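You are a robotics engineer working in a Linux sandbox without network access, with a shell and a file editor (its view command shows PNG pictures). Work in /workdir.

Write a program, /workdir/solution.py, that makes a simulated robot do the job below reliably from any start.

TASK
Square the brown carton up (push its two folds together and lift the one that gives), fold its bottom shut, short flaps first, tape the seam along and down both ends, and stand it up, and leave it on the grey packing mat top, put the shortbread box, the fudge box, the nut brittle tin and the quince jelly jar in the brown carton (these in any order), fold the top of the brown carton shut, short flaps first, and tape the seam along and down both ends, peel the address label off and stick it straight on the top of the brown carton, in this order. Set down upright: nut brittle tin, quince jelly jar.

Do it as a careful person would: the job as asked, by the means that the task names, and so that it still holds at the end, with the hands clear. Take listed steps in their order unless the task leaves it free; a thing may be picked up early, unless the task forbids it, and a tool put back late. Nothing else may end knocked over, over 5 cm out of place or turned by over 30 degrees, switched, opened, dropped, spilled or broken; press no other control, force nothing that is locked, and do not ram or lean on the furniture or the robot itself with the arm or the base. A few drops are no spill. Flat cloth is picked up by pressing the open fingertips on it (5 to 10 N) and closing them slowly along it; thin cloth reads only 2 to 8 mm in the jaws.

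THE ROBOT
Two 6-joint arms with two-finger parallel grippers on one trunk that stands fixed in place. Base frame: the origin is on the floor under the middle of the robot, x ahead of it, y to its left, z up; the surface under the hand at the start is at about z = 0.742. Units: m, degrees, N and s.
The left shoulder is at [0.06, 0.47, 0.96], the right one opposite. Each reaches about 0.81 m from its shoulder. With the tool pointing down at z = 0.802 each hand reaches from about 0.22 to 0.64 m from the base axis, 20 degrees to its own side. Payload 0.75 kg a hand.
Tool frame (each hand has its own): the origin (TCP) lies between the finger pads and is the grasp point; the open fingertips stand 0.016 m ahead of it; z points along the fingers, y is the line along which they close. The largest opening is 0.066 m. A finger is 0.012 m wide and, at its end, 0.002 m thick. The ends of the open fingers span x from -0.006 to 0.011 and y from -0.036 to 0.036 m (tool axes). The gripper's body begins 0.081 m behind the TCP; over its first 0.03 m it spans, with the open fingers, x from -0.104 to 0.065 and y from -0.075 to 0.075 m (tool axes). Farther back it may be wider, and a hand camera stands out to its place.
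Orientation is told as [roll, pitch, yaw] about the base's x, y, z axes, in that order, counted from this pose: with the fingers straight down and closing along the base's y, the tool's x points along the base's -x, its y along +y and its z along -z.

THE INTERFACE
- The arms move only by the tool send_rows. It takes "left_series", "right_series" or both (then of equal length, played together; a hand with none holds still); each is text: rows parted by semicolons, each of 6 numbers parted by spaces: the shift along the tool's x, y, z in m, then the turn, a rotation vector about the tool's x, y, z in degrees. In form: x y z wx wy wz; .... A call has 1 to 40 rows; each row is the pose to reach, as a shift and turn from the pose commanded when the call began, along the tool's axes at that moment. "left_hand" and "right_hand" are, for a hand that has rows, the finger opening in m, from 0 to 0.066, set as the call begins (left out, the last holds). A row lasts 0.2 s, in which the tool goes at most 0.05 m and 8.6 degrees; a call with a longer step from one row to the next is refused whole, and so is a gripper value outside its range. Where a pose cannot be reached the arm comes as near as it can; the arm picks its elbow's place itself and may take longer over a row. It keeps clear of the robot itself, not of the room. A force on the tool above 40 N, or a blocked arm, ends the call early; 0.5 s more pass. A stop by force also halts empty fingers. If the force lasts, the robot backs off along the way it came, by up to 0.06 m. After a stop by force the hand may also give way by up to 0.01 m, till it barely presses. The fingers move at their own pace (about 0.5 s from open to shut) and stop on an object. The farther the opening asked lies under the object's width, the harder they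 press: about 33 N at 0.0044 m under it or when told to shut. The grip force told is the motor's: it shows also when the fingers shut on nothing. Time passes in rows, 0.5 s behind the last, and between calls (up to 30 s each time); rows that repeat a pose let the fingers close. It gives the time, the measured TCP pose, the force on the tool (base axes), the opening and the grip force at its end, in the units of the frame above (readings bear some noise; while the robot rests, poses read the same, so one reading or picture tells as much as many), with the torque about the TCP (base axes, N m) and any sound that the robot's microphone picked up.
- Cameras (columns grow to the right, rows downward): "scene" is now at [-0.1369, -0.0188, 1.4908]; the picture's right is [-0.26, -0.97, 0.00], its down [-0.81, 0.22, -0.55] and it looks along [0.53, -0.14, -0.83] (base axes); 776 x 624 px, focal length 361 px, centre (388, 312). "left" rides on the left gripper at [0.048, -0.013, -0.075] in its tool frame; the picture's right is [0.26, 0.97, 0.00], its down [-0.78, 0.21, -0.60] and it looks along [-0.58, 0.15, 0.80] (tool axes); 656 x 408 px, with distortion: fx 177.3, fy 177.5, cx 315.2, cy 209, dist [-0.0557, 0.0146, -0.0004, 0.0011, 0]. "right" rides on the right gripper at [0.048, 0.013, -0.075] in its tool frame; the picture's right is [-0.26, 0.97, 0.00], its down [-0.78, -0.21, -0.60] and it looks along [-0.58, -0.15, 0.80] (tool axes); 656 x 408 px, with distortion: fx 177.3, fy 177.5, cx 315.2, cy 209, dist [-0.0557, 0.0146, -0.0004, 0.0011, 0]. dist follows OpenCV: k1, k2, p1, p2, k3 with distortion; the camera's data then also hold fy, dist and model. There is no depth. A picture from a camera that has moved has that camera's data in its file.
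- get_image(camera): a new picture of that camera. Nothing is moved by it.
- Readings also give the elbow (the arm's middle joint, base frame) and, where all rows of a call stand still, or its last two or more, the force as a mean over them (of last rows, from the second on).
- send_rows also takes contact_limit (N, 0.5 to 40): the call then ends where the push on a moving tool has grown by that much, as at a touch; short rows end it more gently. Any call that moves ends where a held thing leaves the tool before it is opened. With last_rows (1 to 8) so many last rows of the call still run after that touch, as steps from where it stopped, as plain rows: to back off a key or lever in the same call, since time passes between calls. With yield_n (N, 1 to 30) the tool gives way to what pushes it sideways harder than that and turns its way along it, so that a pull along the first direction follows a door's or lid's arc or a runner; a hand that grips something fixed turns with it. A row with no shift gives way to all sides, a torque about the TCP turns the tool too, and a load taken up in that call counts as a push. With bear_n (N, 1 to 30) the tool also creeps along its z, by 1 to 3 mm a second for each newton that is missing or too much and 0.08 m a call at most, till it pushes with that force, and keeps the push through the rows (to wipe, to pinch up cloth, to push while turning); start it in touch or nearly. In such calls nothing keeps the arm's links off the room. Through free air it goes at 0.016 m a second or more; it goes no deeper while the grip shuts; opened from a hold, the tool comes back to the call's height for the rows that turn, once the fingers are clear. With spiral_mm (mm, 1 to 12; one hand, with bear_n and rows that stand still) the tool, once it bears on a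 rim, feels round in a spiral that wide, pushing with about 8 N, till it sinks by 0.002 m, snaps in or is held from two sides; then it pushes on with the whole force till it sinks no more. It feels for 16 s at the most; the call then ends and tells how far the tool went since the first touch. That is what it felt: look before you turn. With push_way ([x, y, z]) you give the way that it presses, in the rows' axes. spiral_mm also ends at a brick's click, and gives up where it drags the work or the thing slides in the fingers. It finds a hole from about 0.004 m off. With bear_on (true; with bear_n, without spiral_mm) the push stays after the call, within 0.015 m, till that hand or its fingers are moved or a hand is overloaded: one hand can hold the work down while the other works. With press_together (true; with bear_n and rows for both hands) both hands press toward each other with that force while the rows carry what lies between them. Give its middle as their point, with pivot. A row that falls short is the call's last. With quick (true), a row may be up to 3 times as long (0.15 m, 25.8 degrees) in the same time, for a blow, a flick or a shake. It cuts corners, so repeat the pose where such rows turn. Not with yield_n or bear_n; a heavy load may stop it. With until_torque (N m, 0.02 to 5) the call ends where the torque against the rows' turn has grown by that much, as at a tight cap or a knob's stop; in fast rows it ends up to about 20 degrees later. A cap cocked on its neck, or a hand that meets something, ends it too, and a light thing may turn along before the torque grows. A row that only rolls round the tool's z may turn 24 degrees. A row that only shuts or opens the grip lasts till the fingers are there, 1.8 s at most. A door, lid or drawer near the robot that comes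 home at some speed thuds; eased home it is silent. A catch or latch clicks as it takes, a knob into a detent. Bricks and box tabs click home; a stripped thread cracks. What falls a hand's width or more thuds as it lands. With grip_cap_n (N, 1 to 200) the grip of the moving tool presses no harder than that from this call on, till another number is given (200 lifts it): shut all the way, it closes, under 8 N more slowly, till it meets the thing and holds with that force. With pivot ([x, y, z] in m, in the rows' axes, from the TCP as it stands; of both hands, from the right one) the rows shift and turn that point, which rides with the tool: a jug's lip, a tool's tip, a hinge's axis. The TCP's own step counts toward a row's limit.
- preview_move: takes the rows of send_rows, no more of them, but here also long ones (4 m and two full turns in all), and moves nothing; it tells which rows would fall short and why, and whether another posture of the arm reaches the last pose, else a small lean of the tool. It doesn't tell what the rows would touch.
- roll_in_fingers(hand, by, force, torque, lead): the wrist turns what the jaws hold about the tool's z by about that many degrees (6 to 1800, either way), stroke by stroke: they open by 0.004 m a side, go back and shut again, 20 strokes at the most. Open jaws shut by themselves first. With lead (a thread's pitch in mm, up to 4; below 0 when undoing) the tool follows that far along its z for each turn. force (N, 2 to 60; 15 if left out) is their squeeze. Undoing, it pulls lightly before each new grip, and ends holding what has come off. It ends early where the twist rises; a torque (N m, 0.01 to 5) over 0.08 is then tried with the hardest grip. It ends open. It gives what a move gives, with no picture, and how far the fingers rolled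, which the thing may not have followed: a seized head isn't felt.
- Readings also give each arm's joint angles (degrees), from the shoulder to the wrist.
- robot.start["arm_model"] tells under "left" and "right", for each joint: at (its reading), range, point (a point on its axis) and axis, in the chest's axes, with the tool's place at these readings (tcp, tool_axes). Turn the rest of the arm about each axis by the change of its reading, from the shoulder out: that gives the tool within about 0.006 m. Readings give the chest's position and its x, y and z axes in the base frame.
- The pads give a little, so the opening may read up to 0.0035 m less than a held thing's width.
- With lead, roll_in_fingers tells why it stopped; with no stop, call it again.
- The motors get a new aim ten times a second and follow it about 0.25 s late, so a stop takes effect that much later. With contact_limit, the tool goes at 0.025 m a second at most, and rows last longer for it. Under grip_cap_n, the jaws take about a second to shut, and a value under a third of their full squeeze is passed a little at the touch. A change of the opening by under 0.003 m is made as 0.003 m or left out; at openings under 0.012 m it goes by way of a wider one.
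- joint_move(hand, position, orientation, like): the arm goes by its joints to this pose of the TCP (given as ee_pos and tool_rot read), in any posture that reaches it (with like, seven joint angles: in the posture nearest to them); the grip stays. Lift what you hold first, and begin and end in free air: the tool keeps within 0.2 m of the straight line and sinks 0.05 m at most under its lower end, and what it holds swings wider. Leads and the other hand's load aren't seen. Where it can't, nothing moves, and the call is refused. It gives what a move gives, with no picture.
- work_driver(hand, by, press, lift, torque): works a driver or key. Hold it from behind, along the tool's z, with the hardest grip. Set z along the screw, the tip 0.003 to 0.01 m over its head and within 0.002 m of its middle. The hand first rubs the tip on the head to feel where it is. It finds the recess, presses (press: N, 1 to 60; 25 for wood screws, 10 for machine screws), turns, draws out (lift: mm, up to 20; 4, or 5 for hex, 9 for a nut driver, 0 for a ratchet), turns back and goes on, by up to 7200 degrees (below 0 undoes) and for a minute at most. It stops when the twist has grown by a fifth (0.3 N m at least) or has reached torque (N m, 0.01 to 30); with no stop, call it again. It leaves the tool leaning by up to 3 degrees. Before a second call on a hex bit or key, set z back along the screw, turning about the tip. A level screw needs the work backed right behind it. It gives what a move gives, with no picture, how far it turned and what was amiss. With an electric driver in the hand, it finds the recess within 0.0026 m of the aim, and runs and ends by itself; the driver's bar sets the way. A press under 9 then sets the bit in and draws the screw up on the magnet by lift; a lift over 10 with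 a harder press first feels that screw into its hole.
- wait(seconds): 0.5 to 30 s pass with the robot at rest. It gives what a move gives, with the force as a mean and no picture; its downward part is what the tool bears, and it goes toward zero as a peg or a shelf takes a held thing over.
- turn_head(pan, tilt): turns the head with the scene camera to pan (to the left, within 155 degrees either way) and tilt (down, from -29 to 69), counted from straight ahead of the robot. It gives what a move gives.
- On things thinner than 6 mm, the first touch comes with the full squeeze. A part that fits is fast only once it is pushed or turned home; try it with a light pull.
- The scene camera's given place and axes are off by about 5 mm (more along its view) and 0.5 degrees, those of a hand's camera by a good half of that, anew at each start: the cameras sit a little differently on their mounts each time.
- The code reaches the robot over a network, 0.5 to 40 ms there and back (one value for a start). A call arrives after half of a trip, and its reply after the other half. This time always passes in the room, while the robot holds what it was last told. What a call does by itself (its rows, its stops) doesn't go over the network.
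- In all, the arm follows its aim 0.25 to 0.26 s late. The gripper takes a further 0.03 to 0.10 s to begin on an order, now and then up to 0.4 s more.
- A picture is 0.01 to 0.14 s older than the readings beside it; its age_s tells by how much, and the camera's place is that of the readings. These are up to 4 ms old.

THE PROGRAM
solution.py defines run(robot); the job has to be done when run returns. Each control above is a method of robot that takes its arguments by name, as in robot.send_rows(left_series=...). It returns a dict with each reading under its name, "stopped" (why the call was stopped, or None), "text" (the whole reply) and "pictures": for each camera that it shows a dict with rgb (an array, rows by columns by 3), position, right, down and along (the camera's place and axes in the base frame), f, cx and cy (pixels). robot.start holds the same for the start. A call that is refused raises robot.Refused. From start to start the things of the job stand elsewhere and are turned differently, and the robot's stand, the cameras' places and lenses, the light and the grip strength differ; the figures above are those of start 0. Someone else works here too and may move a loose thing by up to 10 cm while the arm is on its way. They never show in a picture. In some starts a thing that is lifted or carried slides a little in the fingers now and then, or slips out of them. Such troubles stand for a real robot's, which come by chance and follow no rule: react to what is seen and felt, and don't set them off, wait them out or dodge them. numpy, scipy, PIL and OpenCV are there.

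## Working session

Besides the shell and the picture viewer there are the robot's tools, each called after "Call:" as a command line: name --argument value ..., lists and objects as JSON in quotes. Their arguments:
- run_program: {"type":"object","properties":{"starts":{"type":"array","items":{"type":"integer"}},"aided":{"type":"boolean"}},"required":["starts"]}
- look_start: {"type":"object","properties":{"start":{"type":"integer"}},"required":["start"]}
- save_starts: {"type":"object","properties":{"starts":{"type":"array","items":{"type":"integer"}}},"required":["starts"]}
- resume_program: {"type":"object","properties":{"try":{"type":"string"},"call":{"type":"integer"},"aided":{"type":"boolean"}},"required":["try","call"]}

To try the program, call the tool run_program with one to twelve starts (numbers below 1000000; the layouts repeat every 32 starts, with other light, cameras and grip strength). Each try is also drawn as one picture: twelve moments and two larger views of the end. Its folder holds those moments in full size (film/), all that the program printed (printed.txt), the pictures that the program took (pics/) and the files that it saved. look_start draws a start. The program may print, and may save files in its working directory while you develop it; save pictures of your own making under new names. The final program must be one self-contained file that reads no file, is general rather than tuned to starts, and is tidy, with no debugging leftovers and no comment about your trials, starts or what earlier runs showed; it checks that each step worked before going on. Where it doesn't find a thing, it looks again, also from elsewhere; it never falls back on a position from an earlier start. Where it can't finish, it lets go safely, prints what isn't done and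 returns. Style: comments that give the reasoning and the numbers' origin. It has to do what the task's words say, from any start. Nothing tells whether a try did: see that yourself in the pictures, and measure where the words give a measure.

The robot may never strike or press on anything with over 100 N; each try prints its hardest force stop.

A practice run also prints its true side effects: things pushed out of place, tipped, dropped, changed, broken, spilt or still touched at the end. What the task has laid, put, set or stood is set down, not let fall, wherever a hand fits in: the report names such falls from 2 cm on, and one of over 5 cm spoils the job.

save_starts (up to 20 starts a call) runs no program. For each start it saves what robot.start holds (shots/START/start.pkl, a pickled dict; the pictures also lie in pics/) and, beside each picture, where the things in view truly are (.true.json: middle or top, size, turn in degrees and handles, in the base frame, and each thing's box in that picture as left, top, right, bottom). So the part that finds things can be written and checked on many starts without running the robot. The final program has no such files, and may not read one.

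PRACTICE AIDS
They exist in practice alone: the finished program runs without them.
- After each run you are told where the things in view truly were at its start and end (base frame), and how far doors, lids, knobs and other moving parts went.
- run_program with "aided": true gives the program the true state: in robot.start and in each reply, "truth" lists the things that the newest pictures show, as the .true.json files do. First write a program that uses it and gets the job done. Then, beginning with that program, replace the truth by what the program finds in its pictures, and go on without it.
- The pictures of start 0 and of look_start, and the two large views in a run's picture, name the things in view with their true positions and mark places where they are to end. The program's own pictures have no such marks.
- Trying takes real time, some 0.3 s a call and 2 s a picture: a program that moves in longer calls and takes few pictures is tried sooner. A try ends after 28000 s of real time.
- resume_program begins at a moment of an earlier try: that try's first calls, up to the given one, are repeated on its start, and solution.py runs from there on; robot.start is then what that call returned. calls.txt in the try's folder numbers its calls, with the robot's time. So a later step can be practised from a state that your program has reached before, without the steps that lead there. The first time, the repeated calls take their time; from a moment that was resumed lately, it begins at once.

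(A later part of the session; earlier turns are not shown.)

```bash
cd /workdir && cat dev/pack.py dev/main.py
```

```text
# ---------------------------------------------------------------- packing

def transfer(thing, over, target, pick, drop, tilt, roll, lean):
    """The hand's route, with the thing's foot as high as `over` on the way; up there the fingers may lean more."""
    start, end = thing.grasp(pick, tilt, roll), target.grasp(drop, tilt, roll)
    up = [(raised(pose, over - at.foot[2])[0], aim(azimuth, tilt + lean, roll)) for pose, at, azimuth in ((start, thing, pick), (end, target, drop))]
    return [up[0], raised(start, 0.05), start, raised(start, 0.05), *up, raised(end, 0.07), end, raised(end, 0.07), up[1]]


# The heights to clear (the goods, the carton's flaps), and the fingers' tilts to try.
INTO_CARTON, ON_TABLE = ([0.91], (8, 0, 16, 24)), ((0.825, 0.93), (8, 20, 32, 45))


def plan_move(b, hand, thing, targets, heights, tilts):
    """A plan that takes a thing to one of these places; None if there is none."""
    obstacles = [b.carton, *b.around(thing.name), *contents(b)]

    def fits(pose, opening):
        return (overreach(hand, *pose) < 0 and finger_room([pose], opening, obstacles) > 0.003
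                and rate_route(hand, [pose], obstacles, least=3)[1] is not None)

    def options():
        for tilt, roll in product(tilts, (0, 180)):
            picks = [a for a in thing.azimuths(hand) if fits(thing.grasp(a, tilt, roll), 0.066)]
            for target in targets if picks else ():
                drops = [a for a in target.azimuths(hand) if fits(target.grasp(a, tilt, roll), thing.size[1] + 0.006)]
                yield from product([thing], heights, [target], picks[:2], drops[:2], [tilt], [roll], (0, 18))

    try:
        return choose(hand, transfer, options(), obstacles, 8, 1)
    except NoWay:
        return None


def move_thing(b, hand, plan):
    thing, over, target, pick, *posture = plan.option
    log('move', hand, thing.name, thing.foot, target.foot, pick, posture)
    b.begin(hand, plan)
    b.move(hand, raised(plan.route[1], 0.02), jaws=0.066)
    found = recheck(b, hand, thing)
    route = transfer(found, over, target, pick + found.yaw - thing.yaw, *posture)
    b.move(hand, raised(route[2], 0.035))
    b.settle(hand); show(b, 'above', thing)
    b.move(hand, route[2], step=0.015)
    b.grip(hand, 0.0); show(b, 'grip', thing)

    def in_hand():
        return abs(b.opening(hand) - thing.size[1] + 0.002) < 0.006 or FAKE

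    def lower(rest):
        """Down until the thing stands; how far above `rest` that is."""
        b.settle(hand); show(b, 'over', thing)
        b.move(hand, raised(rest, 0.02), step=0.015)
        for _ in range(2):  # the joints' friction may pass for a touch once
            b.move(hand, raised(rest, -0.004), step=0.004, contact_limit=10); show(b, 'down', thing)
            above = b.pose(hand)[0][2] - rest[0][2]
            if above < 0.005:
                break
        return above

    if not in_hand():
        raise Stuck("the %s hand missed the %s" % (hand, thing.name))
    b.holding = True
    del b.things[thing.name]
    try:
        b.move(hand, *route[3:7], step=0.025)
        if lower(route[7]) > 0.012:
            raise Stuck("the %s does not go down into its place" % thing.name)
    except Stuck:
        if in_hand():
            b.move(hand, raised(b.goal(hand), max(0, route[4][0][2] - b.goal(hand)[0][2])), route[4], route[3], step=0.025)
            lower(route[2])
        raise
    b.holding = False
    b.grip(hand, thing.size[1] + 0.007)
    b.move(hand, *route[8:], step=0.02); show(b, 'free', thing)
    return target


def slot(carton, name, count):
    """The place in the carton for the first or second box or can.

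    The cans stand on the bare floor between the short flaps; the boxes lie across on those flaps, which slope by 11 degrees.
    """
    yaw = wrap(carton.yaw, 180)
    x, y, floor, lean = (((0, -0.026, BOARD, 0), (0, 0.038, BOARD, 0)) if blank(name).round
                         else ((0.066, 0, 2 * BOARD, -11), (-0.066, 0, 2 * BOARD, 11)))[count]
    return Thing(name, *(carton.centre + rz(yaw) @ vec(x, y, 0))[:2], yaw + 90, MAT + floor, lean)


def contents(b):
    return [slot(b.carton, name, count) for name, count in b.packed.items()]


def free_slots(b, name):
    taken = [count for other, count in b.packed.items() if blank(other).round == blank(name).round]
    return {slot(b.carton, name, count): count for count in (0, 1) if count not in taken}


def free_spots(b, thing):
    """Places on the table for a thing, clear of all else and of the edges (0.19 before and 0.45 left of the mat's middle)."""
    spots = [thing.at(x, y, heading(vec(x, y, 0) - SHOULDER["right"]) + turned)
             for x in b.mat[0] + np.arange(-0.145, 0.2, 0.02) for y in b.mat[1] + np.arange(0, 0.42, 0.02)
             for turned in ((0,) if thing.round else (15, 45, -15, -60))]
    solids = [b.carton, *b.around(thing.name)]
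    return [spot for spot in spots if spot.rim()[:, 0].min() > b.mat[0] - 0.185 and spot.rim()[:, 1].max() < b.mat[1] + 0.44
            and all(solid(spot.rim() + z * EZ).min() > 0.018 for solid in solids for z in (0.01, 0.11, 0.15))]


def set_down(b, thing, spots):
    """Bring a thing to the first of these spots that a hand can get it to; False if there is none."""
    for spot, hand in ((spot, hand) for spot in spots for hand in HANDS):
        if plan := plan_move(b, hand, thing, [spot], *ON_TABLE):
            b.things[thing.name] = move_thing(b, hand, plan)
            park(b, hand)
            see_things(b, thing.name)
            return True
    return False


def move_aside(b, thing, harmless=bool):
    """Bring a thing to the left of the mat, the farther the better."""
    spots = [spot for spot in free_spots(b, thing) if spot.foot[1] > b.mat[1] + 0.24 and spot.foot[0] < b.mat[0] + 0.1]
    set_down(b, thing, filter(harmless, sorted(spots, key=lambda spot: -spot.foot[1])))


def pack_one(b):
    """One thing goes into the carton, or to a spot from which the right hand can take it there."""
    loose = [whereabouts(b, name) for name in GOODS if name not in b.packed]
    # The boxes go in first: the taller cans would leave the fingers no room beside them.
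    due = [thing for thing in loose if not thing.round] or loose
    for thing, hand in product(due, ("right", "left")):
        slots = free_slots(b, thing.name)
        if plan := plan_move(b, hand, thing, slots, *INTO_CARTON):
            b.packed[thing.name] = slots[move_thing(b, hand, plan)]
            b.expected = b.carton
            return finish(b)
    crowding = [thing for thing in loose if thing not in due and min(box(thing.rim()).min() for box in due) < 0.03]
    for thing in due + crowding:
        spots = sorted(free_spots(b, thing), key=lambda spot: np.linalg.norm(spot.foot[:2] - (0.2, 0)))[:40]
        if set_down(b, thing, (spot for spot in spots if plan_move(b, "right", spot, free_slots(b, thing.name), *INTO_CARTON))):
            return None
    raise NoWay("no hand can bring the %s to the carton" % due[0].name)


# ---------------------------------------------------------------- the label

BITE = 0.012  # how far the fingertips reach over the label's end


def label_grip(yaw, slope, turned, side):
    """Tool axes for pinching a label's end that points along `yaw` and `slope` downward; the fingers cross it by `turned`."""
    return rz(yaw) @ ry(slope) @ edgewise(turned, 90, side)


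def peeling(feeder, steepest, turned, least, side):
    """The left hand pinches the overhanging end and lifts it at 45 degrees; the fingers slope with it as far as the wrist can."""
    along = flat(feeder.yaw)
    bar = feeder.label() - (LABEL[0] / 2 - OVERHANG) * along

    def at(peeled, angle):
        free = OVERHANG - BITE + peeled
        point = bar + (peeled - free * cos(angle)) * along + free * sin(angle) * EZ
        return put(point, label_grip(feeder.yaw, np.clip(angle, least, steepest), turned, side), fingertip())
    start = at(0, 0)
    return ([raised(backed(start, 0.05), 0.06), backed(start, 0.04), start, at(0, 20)]
            + [at(peeled, min(45, 25 + 1000 * peeled)) for peeled in np.arange(0.01, 0.111, 0.02)] + [raised(at(0.11, 45), 0.04)])


def label_spot(carton):
    """On the lid's left half, lengthwise."""
    top, seam = carton.lid()
    return top + 0.03 * np.cross(seam, EZ), seam


def plan_labelling(b):
    """The label is lowered free end first, and the right hand dabs it on before the left lets go."""
    middle, seam = label_spot(b.carton)
    free = LABEL[0] - BITE
    peel = choose("left", peeling, product([whereabouts(b, "label feeder")], (45, 30, 18), (0, -20, 20), (12, 17), (1, -1)), [b.carton, *b.around()], enough=5)

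    def lay_the_label(slope):
        def at(angle):
            point = middle + (free * cos(angle) - LABEL[0] / 2) * seam + (free * sin(angle) + 0.003) * EZ
            return put(point, label_grip(heading(-seam), slope - 0.3 * angle, peel.option[2], peel.option[4]), fingertip())
        return [raised(at(28), 0.05)] + [at(angle) for angle in (28, 22, 15, 8, 0)] + [backed(at(0), 0.04), raised(backed(at(0), 0.06), 0.08)]

    def dab_the_label(turned, tilt, roll):
        R = aim(heading(-seam) + 90 - turned, tilt, roll)
        return [put(middle + s * seam + z * EZ, R, fingertip()) for s in (-0.045, 0.045) for z in (0.1, 0)]

    return {"peel": peel, "lay": b.choose("left", lay_the_label, product((28, 22, 34)), [b.carton], enough=8),
            "dab": b.choose("right", dab_the_label, product((0, 15, -15), (25, 40), (0, 180)), [b.carton], enough=8)}


def peel_label(b, plan):
    feeder, *posture = plan.option
    b.begin("left", plan)
    b.grip("left", 0.066)
    route = peeling(recheck(b, "left", feeder), *posture)
    b.move("left", route[1], jaws=0.03)
    b.settle("left")
    b.move("left", route[2], step=0.01)
    b.settle("left"); show(b, 'astride', 'address label')
    b.grip("left", 0.0)
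    b.move("left", *route[3:], step=0.005, swing=3); show(b, 'peeled', 'address label'); snap(b, 'peeled', 'left', 'scene')


def stick_label(b, plans):
    middle, seam = label_spot(b.carton)
    route, R = plans["lay"].route, plans["dab"].route[0][1]

    def dab(*spots):
        for s in spots:
            pose = put(middle + s * seam, R, fingertip())
            b.move("right", raised(pose, 0.012), jaws=0.04)
            b.move("right", pose, pushing(pose, -8 * EZ), step=0.005)
            b.move("right", raised(pose, 0.012))

    take_positions(b, {"left": plans["lay"], "right": plans["dab"]}, b.carton)
    b.settle("left"); show(b, 'over', 'address label')
    b.move("left", *route[1:6], step=0.005); show(b, 'laid', 'address label')
    dab(-0.04, -0.02)
    b.grip("left", 0.008)
    b.move("left", route[6], step=0.006)
    b.move("left", route[7])
    dab(0, 0.022, 0.045)
    b.shift("right", 0.1 * EZ)
    finish(b); show(b, 'stuck', 'address label')


# ---------------------------------------------------------------- the job
# Each stage starts from what was last seen, so it can simply be run again after a mishap.
# The places and turns that are tried first are those where both wrists have the most room.

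def survey(b):
    if b.mat is None:
        calibrate(b)
    b.carton = lying(*b.mat[:2], -90, 2)
    b.expected = see_carton(b, *[b.carton.moved(*b.mat[:2], yaw) for yaw in (-115, -65)])
    see_things(b, *SIZES)
    for name in SIZES:
        whereabouts(b, name)
    b.gun_home = b.things["tape gun"]


def clear_the_mat(b):
    """Goods before or behind the mat would be out of reach behind the standing carton, and those close beside it in its way."""
    spread_out = on_end(0.45, -0.14, -20, legs=0).folded(-54, 0, 1, 2, 3)

    def harmless(thing):
        return thing.foot[1] > b.mat[1] + 0.2 and gap_to(thing, [spread_out]) > 0.012

    for name in GOODS:
        if not harmless(whereabouts(b, name)):
            move_aside(b, b.things[name], harmless)


def on_its_flaps(b):
    return places(b, on_end(0, 0, -90, 90), 0.46, -0.13, (-95, -105, -115))


def open_up(b):
    def plan_standing_up(trial):
        return plan_carry(supposing(trial, opened(trial.carton)), on_end(0.45, min(-0.16, trial.carton.centre[1]), -110, 90), [2], ["right"])

    for _ in range(4):
        if b.carton.skew > 80:
            return
        place = best_place(b, [b.carton] + places(b, b.carton, 0.48, -0.13, (-110, -102, -118, -94)), plan_opening, plan_standing_up)
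        if place.is_near(b.carton, 0.015, 5):
            open_flat(b)
        else:
            drag_flat(b, place)
    if b.carton.skew < 80:
        raise Stuck("the carton does not stay square")


def stand_on_flaps(b):
    if not b.carton.upright:
        place = best_place(b, [place.but(skew=b.carton.skew) for place in on_its_flaps(b)], plan_short_folds, lambda trial: plan_carry(b, trial.carton, [2]))
        carry(b, place, plan_carry(b, place, [2]))
    if not b.carton.upright:
        raise Stuck("the carton does not stand")


def short_flaps(b):
    if b.carton.flaps[[1, 3]].min() < 50:
        slide(b, best_place(b, [b.carton] + places(b, b.carton, 0.46, -0.1, (-90, -100, -80)), plan_short_folds))
        fold_short_flaps(b)
    if b.carton.flaps[[1, 3]].min() < 50:
        raise Stuck("a short flap still stands open")


def steer_for(b, options, *planners):
    steer(b, best_place(b, options, *planners, lambda trial: {} if trial.carton is b.carton else plan_steering(b, trial.carton)))


def plan_taping_when_shut(b):
    return {"left": plan_hold(b), **plan_taping(supposing(b, b.carton.folded(90, 0, 1, 2, 3)))}


def hold_for_taping(b):
    steer_for(b, [b.carton] + places(b, b.carton, 0.45, -0.11, (-28, -20, -36)), plan_taping_when_shut)
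    return hold_shut(b, plan_hold(b))


def tape_down(b, helping):
    shut = b.carton = b.carton.folded(90, 0, 1, 2, 3)
    if see_carton(b, shut.folded(45, 0, 2), shut.folded(0, 0, 2)).flaps[[0, 2]].min() < 75:
        raise Stuck("a long flap is not held down")
    b.carton = b.carton.folded(90, 0, 1, 2, 3)
    tape_seam(b, helping); snap(b, 'taped', 'scene'); peer(b)
    if b.carton.flaps[[0, 2]].min() < 75:
        raise Stuck("the tape does not hold the flaps")


def shut_bottom(b):
    ready_gun(b)
    if b.carton.flaps[[0, 2]].min() < 42:
        planners = [plan_long_folds, plan_taping_when_shut, lambda trial: plan_crease(trial, 1), lambda trial: plan_crease(trial, 3)]
        place = best_place(b, [b.carton] + places(b, b.carton, 0.45, -0.11, (-20, -28, -12)), *planners)
        slide(b, place, (0, 2))
        for i in (1, 3):
            if b.carton.flaps[i] < 92 and b.carton.flaps[[0, 2]].max() < 25:
                crease(b, i)
        slide(b, best_place(b, [b.carton, b.carton.moved(*place.centre[:2], place.yaw)], *planners[:2]), (0, 2))
        fold_long_flaps(b)
    if b.carton.flaps[[0, 2]].min() < 40:
        raise Stuck("a long flap still stands open")
    tape_down(b, hold_for_taping(b))


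def shut_top(b):
    ready_gun(b)
    if b.carton.flaps[[0, 2]].min() > 75:
        return tape_down(b, hold_for_taping(b))
    slide(b, best_place(b, [b.carton] + places(b, b.carton, 0.45, -0.11, (-30, -38, -22)), plan_closing, plan_taping_when_shut), (0, 2))
    return tape_down(b, close_top(b))


def turn_over(b):
    if b.carton.upright and b.carton.flaps[0] > 45:
        steer_for(b, [b.carton] + places(b, b.carton, 0.45, -0.11, (-12, -5, -20)), plan_tumble)
        tumble(b)
    if not b.carton.upright:
        if b.carton.flaps[0] > 45:
            b.carton = b.expected = b.carton.from_other_end()
        flaps = [i for i in range(4) if b.carton.wall(i)[2][2] > -0.5]
        standing = b.carton.but(R=turn(90 * np.cross(b.carton.R[:, 2], EZ)) @ b.carton.R).grounded()
        place = best_place(b, places(b, standing, 0.45, -0.13, (-20, -30, -10)), lambda trial: plan_carry(b, trial.carton, flaps),
                           lambda trial: plan_spreading(trial, (1, 3)))
        carry(b, place, plan_carry(b, place, flaps))
    if not b.carton.upright or b.carton.flaps[0] > 45:
        raise Stuck("the carton does not stand on its bottom")


def spread_flaps(b):
    for flaps in ((1, 3), (0, 2)):
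        if b.carton.flaps[list(flaps)].max() > -30:
            slide(b, best_place(b, [b.carton] + places(b, b.carton, 0.45, -0.13, (-20, -30, -10)), lambda trial: plan_spreading(trial, flaps)))
            spread(b, flaps)


def pack(b):
    if not b.packed:
        slide(b, b.carton.moved(b.mat[0] - 0.01, np.clip(-0.25, b.mat[1] - 0.095, b.mat[1] + 0.095), -15))
    see_things(b, *[name for name in GOODS if name not in b.packed])
    for _ in range(4 * len(GOODS)):
        if len(b.packed) == len(GOODS):
            snap(b, 'packed', 'scene')
            return
        pack_one(b)
    raise Stuck("the goods do not get into the carton")


def on_mat(b, carton):
    return (np.abs((np.array([carton.corner(i) for i in range(4)]) - (*b.mat[:2], 0)) @ rz(b.mat[2]))[:, :2] < MAT_HALF - BOARD).all()


def label(b):
    options = [b.carton] + places(b, b.carton, b.mat[0], -0.13, (-25, -15, -35))
    steer_for(b, [place for place in options if on_mat(b, place)], plan_labelling)
    plans = plan_labelling(b)
    peel_label(b, plans["peel"])
    stick_label(b, plans); snap(b, 'labelled', 'scene')


def tidy_up(b):
    see_things(b, "tape gun")
    gun = whereabouts(b, "tape gun")
    if np.linalg.norm(gun.foot - b.gun_home.foot) > 0.015 or abs(wrap(gun.yaw - b.gun_home.yaw)) > 10:
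        shift_gun(b, b.gun_home)
    park(b, *HANDS)


STAGES = (("find everything", survey), ("make room", clear_the_mat), ("square the carton up", open_up),
          ("stand it bottom up", stand_on_flaps),
          ("fold the bottom's short flaps", short_flaps), ("shut and tape the bottom", shut_bottom),
          ("stand it on its bottom", turn_over), ("open its top", spread_flaps), ("pack the goods", pack),
          ("fold the top's short flaps", short_flaps), ("shut and tape the top", shut_top),
          ("stick the label on", label), ("put the tape gun back", tidy_up))


GOES = 6


def recover(b):
    withdraw(b)
    if b.carton:
        expected = b.expected or b.carton
        b.expected = see_carton(b, expected, b.carton.but(flaps=(b.carton.flaps + expected.flaps) / 2))
        see_things(b, *[name for name in SIZES if name not in b.packed])


def work_at(b, what, stage):
    """Several goes at a stage, each after a fresh look at everything; whether one of them worked."""
    for go in range(GOES):
        try:
            if go:
                recover(b)
            stage(b)
            return True
        except (Stuck, b.robot.Refused) as trouble:
            print("Could not %s: %s." % (what, trouble)); log('STUCK', b.robot.n, what, str(trouble)[:150]); snap(b, 'stuck', 'scene')
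    return False


def run(robot):
    b = Body(robot)
    for done, (what, stage) in enumerate(STAGES):
        if not work_at(b, what, stage):
            print("Not done: %s." % ", ".join(what for what, _ in STAGES[done:]))
            try:
                withdraw(b)
            except (Stuck, robot.Refused) as trouble:
                print("The arms stay where they are: %s." % trouble)
            return
    print("The carton is packed, taped and labelled.")
```

```bash
cd /workdir && cat dev/carton.py dev/dbg.py dev/dbgrun.py
```

```text
# ---------------------------------------------------------------- the carton

LONG, SHORT, FLAP, BOARD, SLOT = 0.22, 0.15, 0.075, 0.004, 0.002
HINGE = (0.051, 0.047)  # long and short flaps hinge this far from the walls' middle


CUBE = np.array(list(product((-1, 1), repeat=3)))


def vertices(middles, axes, halves):
    """The eight corners of each of some blocks."""
    return middles[:, None] + (CUBE * halves[:, None]) @ axes.transpose(0, 2, 1)


class Carton:
    """Where the carton is and how it is folded.

    Its x runs along a long wall and its z toward the end that is being worked on. Walls 0 to 3
    go round z, the long ones first and third; `skew` is the angle inside corner 0. Flap angles
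    (0 straight, 90 shut) are listed for the +z end, then for the other end.
    """

    def __init__(self, centre, R, skew=90.0, flaps=np.zeros(8)):
        self.centre, self.R, self.skew, self.flaps = vec(*centre), R, skew, vec(*flaps)

    def but(self, **changes):
        return Carton(**{**vars(self), **changes})

    @property
    def yaw(self):
        return heading(self.R[:, 0])

    @property
    def upright(self):
        return self.R[2, 2] > 0.9

    def corner(self, i):
        along, across = ((-1, -1), (1, -1), (1, 1), (-1, 1))[i % 4]
        return self.centre + self.R @ (along * LONG * EX + across * SHORT * flat(self.skew)) / 2

    def wall(self, i):
        """Middle of the wall's inner face, its direction and its outward normal."""
        a, b = self.corner(i), self.corner(i + 1)
        return (a + b) / 2, unit(b - a), np.cross(unit(b - a), self.R[:, 2])

    def flap(self, i, angle=None):
        """Middle of the hinge, the way from there to the free edge, and the outer face's normal."""
        middle, _, out = self.wall(i)
        end = self.R[:, 2] * (1 if i < 4 else -1)
        angle = self.flaps[i] if angle is None else angle
        return (middle + end * HINGE[i % 2] + out * BOARD / 2,
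                end * cos(angle) - out * sin(angle), out * cos(angle) + end * sin(angle))

    def boards(self):
        """Middles, axes and half sizes of the four walls and the eight flaps."""
        along = np.array([EX, flat(self.skew), -EX, -flat(self.skew)] * 3)
        out = along[:, [1, 0, 2]] * (1, -1, 0)
        end = np.repeat([EZ, EZ, -EZ], 4, axis=0)
        angle = np.radians(np.r_[np.zeros(4), self.flaps])[:, None]
        way, normal = end * np.cos(angle) - out * np.sin(angle), out * np.cos(angle) + end * np.sin(angle)
        length, hinge = np.tile((LONG, SHORT), 6), np.tile(HINGE, 6)
        middles = (out * BOARD - np.roll(along * length[:, None], -1, axis=0)) / 2
        middles[4:] += (end * hinge[:, None] + way * FLAP / 2)[4:]
        halves = np.column_stack([length / 2, hinge, np.full(12, BOARD / 2)])
        halves[4:, 0] -= SLOT
        halves[4:, 1] = FLAP / 2
        return self.centre + middles @ self.R.T, self.R @ np.stack([along, way, normal], axis=2), halves

    def lowest(self):
        return vertices(*self.boards())[..., 2].min()

    def grounded(self):
        return self.but(centre=self.centre + (MAT - self.lowest()) * EZ)

    def folded(self, angle, *which):
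        return self.but(flaps=[angle if i in which else now for i, now in enumerate(self.flaps)])

    def moved(self, x, y, yaw):
        """The carton elsewhere; a half turn makes no odds to it, so it turns the short way."""
        return self.but(centre=(x, y, self.centre[2]), R=rz(wrap(yaw - self.yaw, 180)) @ self.R)

    def from_other_end(self):
        """The same carton, with its z toward the other end."""
        return Carton(self.centre, self.R @ rx(180), 180 - self.skew, self.flaps[[6, 5, 4, 7, 2, 1, 0, 3]])

    def is_near(self, other, distance, angle):
        return np.linalg.norm(self.centre - other.centre) < distance and np.linalg.norm(turn_between(self.R, other.R)) < angle

    def lid(self):
        """The middle of the shut end's outside, and the way along its seam toward the robot."""
        return self.centre + (HINGE[0] + BOARD / 2) * EZ, self.R[:, 0] * -np.sign(self.R[0, 0])

    def side_of(self, flaps, hand):
        """Which of these flaps faces this hand's side."""
        return max(flaps, key=lambda i: self.wall(i)[2] @ (EY if hand == "left" else -EY))

    def __call__(self, points):
        """The carton as an obstacle."""
        return np.min([outside(*(np.abs((points - middle) @ axes) - half).T)
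                       for middle, axes, half in zip(*self.boards())], axis=0)


def lying(x, y, yaw, skew):
    """The carton on a long wall, x along `yaw` and its z to the right of that."""
    return Carton((x, y, MAT + BOARD + SHORT * sin(skew) / 2), rz(yaw) @ rx(90), skew)


def on_end(x, y, yaw, skew=90.0, legs=FLAP):
    """The carton with its z up, standing on its lower flaps' edges or (legs=0) on a shut end."""
    return Carton((x, y, MAT + max(legs, BOARD / 2) + HINGE[0]), rz(yaw), skew, [0] * 4 + [0 if legs else 90] * 4)


import time, pickle, os, glob, json, traceback
np.set_printoptions(precision=4, suppress=True, linewidth=200)
_log = open('log.txt', 'w', buffering=1)
def log(*a): print(*[(np.round(x, 4) if isinstance(x, (np.ndarray, float)) else x) for x in a], file=_log)
def why(hand, poses, obstacles, q):
    poses = [p[:2] for p in poses]
    poses = poses[:1] + [pose for a, b in zip(poses, poses[1:]) for pose in between(a, b, steps_between(a, b, 0.05, 12))]; L = []
    for k, pose in enumerate(poses):
        n = solve_joints(hand, *pose, q)
        m = np.minimum(n - JOINT_LOW, JOINT_HIGH - n); L += [(m.min(), 'q%d' % (m.argmin() + 1), k), (35 - np.abs(n - q).max(), 'step', k), (abs(n[4]) - 4 if n[4] * q[4] > 0 else -2.5, 'singular', k)]; q = n
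        for j, o in enumerate((table, *obstacles)):
            d = o(outline(*pose)); L += [(1000 * d.min(), 'obst%d pt%s' % (j, GRIPPER[d.argmin()].round(2)), k), (1000 * (o((pose[0] - pose[1][:, 2] * 0.2)[None])[0] - 0.06), 'wrist obst%d' % j, k)]
    L += [(1000 * finger_room(poses, 0.06, [o]), 'finger ' + o.name, 0) for o in obstacles if isinstance(o, Thing)]
    v = min(L); return '<- %s at %d/%d' % (v[1], v[2], len(poses))
QUIET = {'transfer'}; TRUTH = {'n': 0}; FAKE = bool(os.environ.get('FAKE')); PLANNING = [0]; OFFSET = [0]; SPY = []; T0 = time.time()
def call_no(): return OFFSET[0] + SPY[0].n
def ints(v): return '[' + ' '.join('%.0f' % (x + 1e-3) for x in np.ravel(v)) + ']'
def brief(c): return 'c%s yaw%.0f zt%.0f sk%.0f f%s' % (ints(1000 * c.centre), c.yaw, math.degrees(math.acos(np.clip(c.R[2, 2], -1, 1))), c.skew, ints(c.flaps))
def off(b): return np.r_[b.mat[:2] - true_mat()[:2], 0]
def keep(kind, b, view, *data):
    os.makedirs('views', exist_ok=True)
    pickle.dump(dict(kind=kind, png=cv2.imencode('.png', np.uint8(view.rgb[:, :, ::-1]))[1], free=np.packbits(view.free > 0), pose=view.pose, focal=view.focal, middle=view.middle,
                     mat=b.mat, off=off(b), data=freeze(data), truth={k: v for k, v in TRUTH.items() if k == 'n' or v['n'] == TRUTH['n']}, carton=freeze(b.carton)),
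                open('views/%04d_%s.pkl' % (call_no(), kind), 'wb'))
def true_thing(k):
    x = TRUTH.get({'tape gun': 'red tape gun'}.get(k, k))
    if k == 'label feeder': x = TRUTH.get('address label'); return x and Feeder(k, *(vec(*x['centre']) + .026 * flat(x['yaw'] + 90))[:2], x['yaw'] + 90)
    if k == 'tape gun': return x and Gun(k, *(vec(*x['centre']) + rz(x['yaw']) @ vec(.0375, .009, 0))[:2], x['yaw'])
    return x and Thing(k, *x['centre'][:2], x['yaw'])
def terr(b, t):
    x = true_thing(t.name); return 'err%s' % ints(np.r_[1000 * (t.foot - x.foot - off(b))[:2], 0 if len(t.yaws()) == 1 else wrap(t.yaw - x.yaw, 180)]) if x else ''
def note(*a):
    k = a[0]
    if k == 'choose':
        if a[2] not in QUIET and not PLANNING[0]: log(a[1][0], a[2], 'room %.0f' % a[3][0], a[3][1] and [x for x in a[3][1] if not isinstance(x, Thing)], None if a[3][2] is None else ints(a[3][2]), why(a[1], a[4](*a[3][1]), a[5], a[3][2]) if a[3][2] is not None and a[3][0] < 3 else '')
    elif k == 'calibration': log('mat', a[2], 'scene', a[3], 'kept', len(a[5]), 'of', len(a[1][3]), *['\n%s %s' % (h, a[4][h].round(3)) for h in HANDS])
    elif k == 'glide': print(a[1][2], end=' ', file=_log)
    elif k == 'jump':
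        if a[2] > 1 or a[4] < 0.01: log('jump', a[1], a[2], '%.3f %.3f' % a[3:])
    elif k in ('shot', 'adjust'): pass
    elif k == 'place': log('PLACE', 'room %.0f' % a[4][0], a[4][1] and 'nr %d %s' % (a[3].index(a[4][1]), brief(a[4][1])))
    elif k == 'carton':
        b, view, guesses, c, shown = a[1:]; t = true_box() if len(TRUTH) > 1 else None; e = ''
        if t: t = like(t, c); e = 'err%s f%s' % (ints(np.r_[1000 * (c.centre - t.centre - off(b)), turn_between(t.R, c.R) @ t.R[2], c.skew - t.skew]), ints((c.flaps - t.flaps)[:4]))
        log('#%d SEE' % call_no(), brief(c), 'shown %.2f' % shown, e); keep(k, b, view, guesses, c, shown, t)
    elif k in ('thing', 'recheck'):
        b, view, t, score = a[1:]; log('#%d' % call_no(), k, t.name, ints(np.r_[1000 * t.foot[:2], t.yaw]), 'score %.2f' % score, terr(b, t)); keep(k + '_' + t.name[:3], b, view, t, score)
    elif k == 'hold':
        b, view, hold, match = a[1:]; HOLD[:] = hold, match, true_hold(b, hold); keep(k, b, view, *HOLD)
    elif k == 'station':
        b, c, hold, st = a[1:]; top, seam = c.lid(); o = []
        for h in HOLD[0], HOLD[2]:
            if h:
                g = placed(b.pose('right'), relative(h, (np.zeros(3), np.eye(3)))); r = g[0] + g[1] @ ROLLER - top
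                o += [ints([1000 * r @ seam, 1000 * r @ np.cross(seam, EZ), 1000 * r[2], math.degrees(math.atan2(-g[1][2, 0], -g[1][:, 0] @ seam)), math.degrees(g[1][2, 2])])]
        log('#%d st' % call_no(), ints(vec(*st) * (1000, 1000, 1, 1, 1)), *o, 'm%.2f' % HOLD[1], 'F' + ints(b.force('right')), ' '.join(HEARD)); HEARD.clear()
    else: log(*a)
HOLD = [None, 0, None]; HEARD = []
def true_hold(b, hold):
    g = TRUTH.get('red tape gun')
    if not g or g['n'] != TRUTH['n']: return None
    prior = placed(b.pose('right'), relative(hold, (np.zeros(3), np.eye(3)))); c, h = vec(*g['centre']) + off(b), vec(*g['handles'][0]) + off(b)
    def res(w):
        R = turn(w) @ prior[1]
        return np.r_[1000 * (R @ vec(0.0938, 0.0169, 0) - (c - h)), wrap(heading(R[:, 0]) - g['yaw']) * math.hypot(*R[:2, 0]), math.degrees(math.acos(np.clip(R[2, 2], -1, 1))) - g['tilt'], 0.05 * w]
    R = turn(least_squares(res, np.zeros(3)).x) @ prior[1]
    return relative((c + R @ vec(0.0375, 0.009, 0), R), b.pose('right'))
class Spy:
    def __init__(s, r): s.r = r; s.start = r.start; s.Refused = r.Refused; s.n = 0; s.note(r.start); SPY.append(s)
    def note(s, rep):
        t = rep.get('truth') or []
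        if isinstance(t, dict): t = t['things']
        for x in t: TRUTH[x['name']] = dict(x, n=s.n)
        TRUTH['n'] = s.n
    def __getattr__(s, name):
        def f(**k):
            rep = getattr(s.r, name)(**k); s.n += 1; s.note(rep)
            if rep.get('stopped'): log('STOP', call_no(), rep['stopped'][:110])
            for l in rep['text'].split('\n'):
                if l.startswith('heard: ') and ('rip' in l or 'snap' in l): HEARD.append(l[7:])
                elif l and l != 'taken' and 'joints allow' not in l and 'stops so far' not in l and not l.startswith(('stopped in', 'time_s', 'left_', 'right_', 'chest', 'head pan')): log('TEXT', call_no(), l[:160])
            return rep
        return f
def snap(b, name, *cams):
    for cam in () if FAKE or b.mat is None else cams: keep(name + '_' + cam, b, look(b, cam))
    if HEARD: log('heard', *HEARD); HEARD.clear()
SIDES = ('front', 'right', 'back', 'left'); LAST = [None]
def true_box(T=None):
    """carton frame: x A->B, y front->back, z toward the BOTTOM end"""
    T = T or TRUTH; n = T['n']; pts = []; skew = LAST[0].skew if LAST[0] else 2.0; flaps = LAST[0].flaps.copy() if LAST[0] else np.zeros(8)
    fresh = {k: x for k, x in T.items() if k != 'n' and x['n'] == n}
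    for i, s in enumerate(SIDES):
        x = fresh.get('brown carton %s wall' % s)
        if x: skew = 180 - x['now'] if s == 'back' else x['now']
    m = Carton((0, 0, 0), np.eye(3), skew)
    for i, s in enumerate(SIDES):
        x = fresh.get('brown carton %s wall' % s if i else 'brown carton')
        if x: pts.append((m.wall(i)[0] + 0.002 * m.wall(i)[2], x['centre']))
        for j, e in ((i, 'bottom'), (i + 4, 'top')):
            x = fresh.get('brown carton %s %s flap' % (s, e))
            if x:
                flaps[j] = x['now']; h, d, _ = m.flap(j, x['now']); pts += [(h, x['pivot']), (h + d * 0.0375, x['centre']), (h + m.wall(i)[1] * (0.1 if j > 3 else -0.1), vec(*x['pivot']) + 0.1 * vec(*x['axis']))]
    if len(pts) < 3: return LAST[0]
    a, c = (np.array(v, float) for v in zip(*pts)); R = Rotation.align_vectors(c - c.mean(0), a - a.mean(0))[0].as_matrix()
    LAST[0] = Carton(c.mean(0) - R @ a.mean(0), R, skew, flaps); return LAST[0]
def flipped(c):
    return Carton(c.centre, c.R @ rx(180), 180 - c.skew, c.flaps[[6, 5, 4, 7, 2, 1, 0, 3]])
def half_turned(c):
    return Carton(c.centre, c.R @ rz(180), c.skew, c.flaps[[2, 3, 0, 1, 6, 7, 4, 5]])
def like(c, prior):
    return max((c, flipped(c), half_turned(c), half_turned(flipped(c))), key=lambda k: np.trace(k.R.T @ prior.R))
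def show(b, tag='', thing=None):
    if FAKE: return
    o = []; c = true_box() if len(TRUTH) > 1 else None
    if c and not thing: o.append(brief(like(c, b.carton)))
    x = TRUTH.get(getattr(thing, 'name', thing))
    if x and x['n'] == TRUTH['n']: o.append('%s y%.0f t%s' % (ints(1000 * vec(*x['centre'])), x['yaw'], x.get('tilt')))
    log('#%d' % call_no(), tag, *o, '|', *['%s e%s F%s w%.0f' % (h[0], ints(b.lag(h) * 1000), ints(b.force(h)), 1000 * b.opening(h)) for h in HANDS if np.linalg.norm(b.goal(h)[0] - PARK[h][0]) > 0.02])
def start_no():
    return int(os.environ.get('FAKE') or os.getcwd().split('start')[-1].split('_')[0])
_static = {}
def static():
    if not _static: _static.update({t['name']: t for f in sorted(glob.glob('/workdir/shots/%d/pics/*.true.json' % (start_no() % 32))) for t in json.load(open(f))['things']})
    return _static
def true_mat(): return vec(*static()['grey packing mat top']['top'])
def freeze(v):
    if isinstance(v, (Carton, Thing, Arm)): return ('@', type(v).__name__, dict(vars(v)))
    if isinstance(v, dict): return {k: freeze(x) for k, x in v.items()}
    if isinstance(v, (list, tuple)): return type(v)(freeze(x) for x in v)
    return v
def thaw(v):
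    if isinstance(v, tuple) and len(v) == 3 and isinstance(v[0], str) and v[0] == '@': o = object.__new__(globals()[v[1]]); vars(o).update(v[2]); return o
    if isinstance(v, dict): return {k: thaw(x) for k, x in v.items()}
    if isinstance(v, (list, tuple)): return type(v)(thaw(x) for x in v)
    return v
def peer(b):
    """dev: look at the far wall with a hand"""
    if FAKE: return
    top, t = b.carton.lid(); point = top - 0.114 * t - 0.03 * EZ
    for hand in ('right', 'left'):
        def look_at_it(side, rise, far, az, tilt, roll):
            R = aim(heading(point - SHOULDER[hand]) + az, tilt, roll)
            return [put(point + far * (flat(heading(-t) + side) * cos(rise) + EZ * sin(rise)), R, CAMERA_AT[hand])]
        def sees(o):
            p, R = look_at_it(*o)[0]; d = unit(R.T @ (point - p) - CAMERA_AT[hand]); return d @ CAMERA_ALONG[hand] > cos(35) and d[0] < -0.6 and p[2] > 0.86
        try: plan = b.choose(hand, look_at_it, filter(sees, product((0, 25, -25, 50, -50), (45, 55), (0.19, 0.23), (0, 45, -45, 90, -90), (10, 30, 50), range(-150, 180, 30))), [b.carton], enough=8, least=3)
        except Stuck: continue
        b.begin(hand, plan); b.grip(hand, 0.066); snap(b, 'far', hand); park(b, hand); return


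_best_place = best_place
def best_place(b, options, *planners):
    def quiet(planner):
        def f(trial):
            PLANNING[0] += 1
            try: return planner(trial)
            finally: PLANNING[0] -= 1
        return f
    t = time.time(); r = _best_place(b, options, *[quiet(p) for p in planners])
    if time.time() - t > 10: log('slow planning %.0f' % (time.time() - t))
    return r
if FAKE:
    def calibrate(b): b.mat = vec(*true_mat()[:2], 0); park(b, *HANDS)
    def see_carton(b, *others):
        if not b.gun_home:
            i = static()['brown carton inside']; b.carton = lying(*(vec(*i['top']) + rz(i['yaw']) @ vec(0.075, 0.045, 0))[:2], i['yaw'], 2); log(brief(b.carton))
        return b.carton
    def see_things(b, *names):
        for k in names:
            if k not in b.things: b.things[k] = true_thing(k)
    def recheck(b, hand, thing): return thing
    def see_hold(b, hold): return hold
STAGE = [0]; GOES = 3
_finish = finish
def finish(b):
    _finish(b)
    if not FAKE: mark(b, STAGE[0], '--- sub')
def mark(b, k, tag='=== MARK'):
    b.wait(0.5); log(tag, k, STAGES[k][0] if k < len(STAGES) and tag[0] == '=' else '', 'call', call_no(), 't %.0f' % b.now['time_s'], 'real %.0f' % (time.time() - T0))
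    pickle.dump(dict(t=b.now['time_s'], p=b.now['left_ee_pos'] + b.now['right_ee_pos'], n=call_no(), k=k, last=freeze(LAST[0]), body=freeze({n: v for n, v in vars(b).items() if n not in ('robot', 'now')})), open('mark_%d.pkl' % k if tag[0] == '=' else 'mark_%d_%d.pkl' % (k, call_no()), 'wb'))
def run(robot):
    b = Body(Spy(robot)); first = 0
    if b.now['time_s'] > 0.5 or os.environ.get('MARK'):
        def cost(f):
            m = pickle.load(open(f, 'rb'))
            return abs(m['t'] - b.now['time_s']) / 3 + 200 * np.abs(vec(*m['p']) - vec(*b.now['left_ee_pos'], *b.now['right_ee_pos'])).max() if 'body' in m else 1e9
        f = os.environ.get('MARK') or min(sorted(glob.glob('/workdir/runs/*_start%d/mark_*.pkl' % start_no()))[::-1], key=cost); m = pickle.load(open(f, 'rb'))
        vars(b).update(thaw(m['body'])); OFFSET[0] = m['n']; LAST[0] = thaw(m['last']); first = m['k']; log('resumed', f, cost(f))
        if FAKE:
            for h in HANDS: robot.cmd[h] = b.arm[h].command; robot.q[h] = b.arm[h].q
            b.wait(1)
    for k in range(first, min(UNTIL, len(STAGES))):
        STAGE[0] = k
        try:
            if not work_at(b, *STAGES[k]): log('GAVE UP'); return
        except Exception: log('CRASH', traceback.format_exc()); raise
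        mark(b, k + 1)
```

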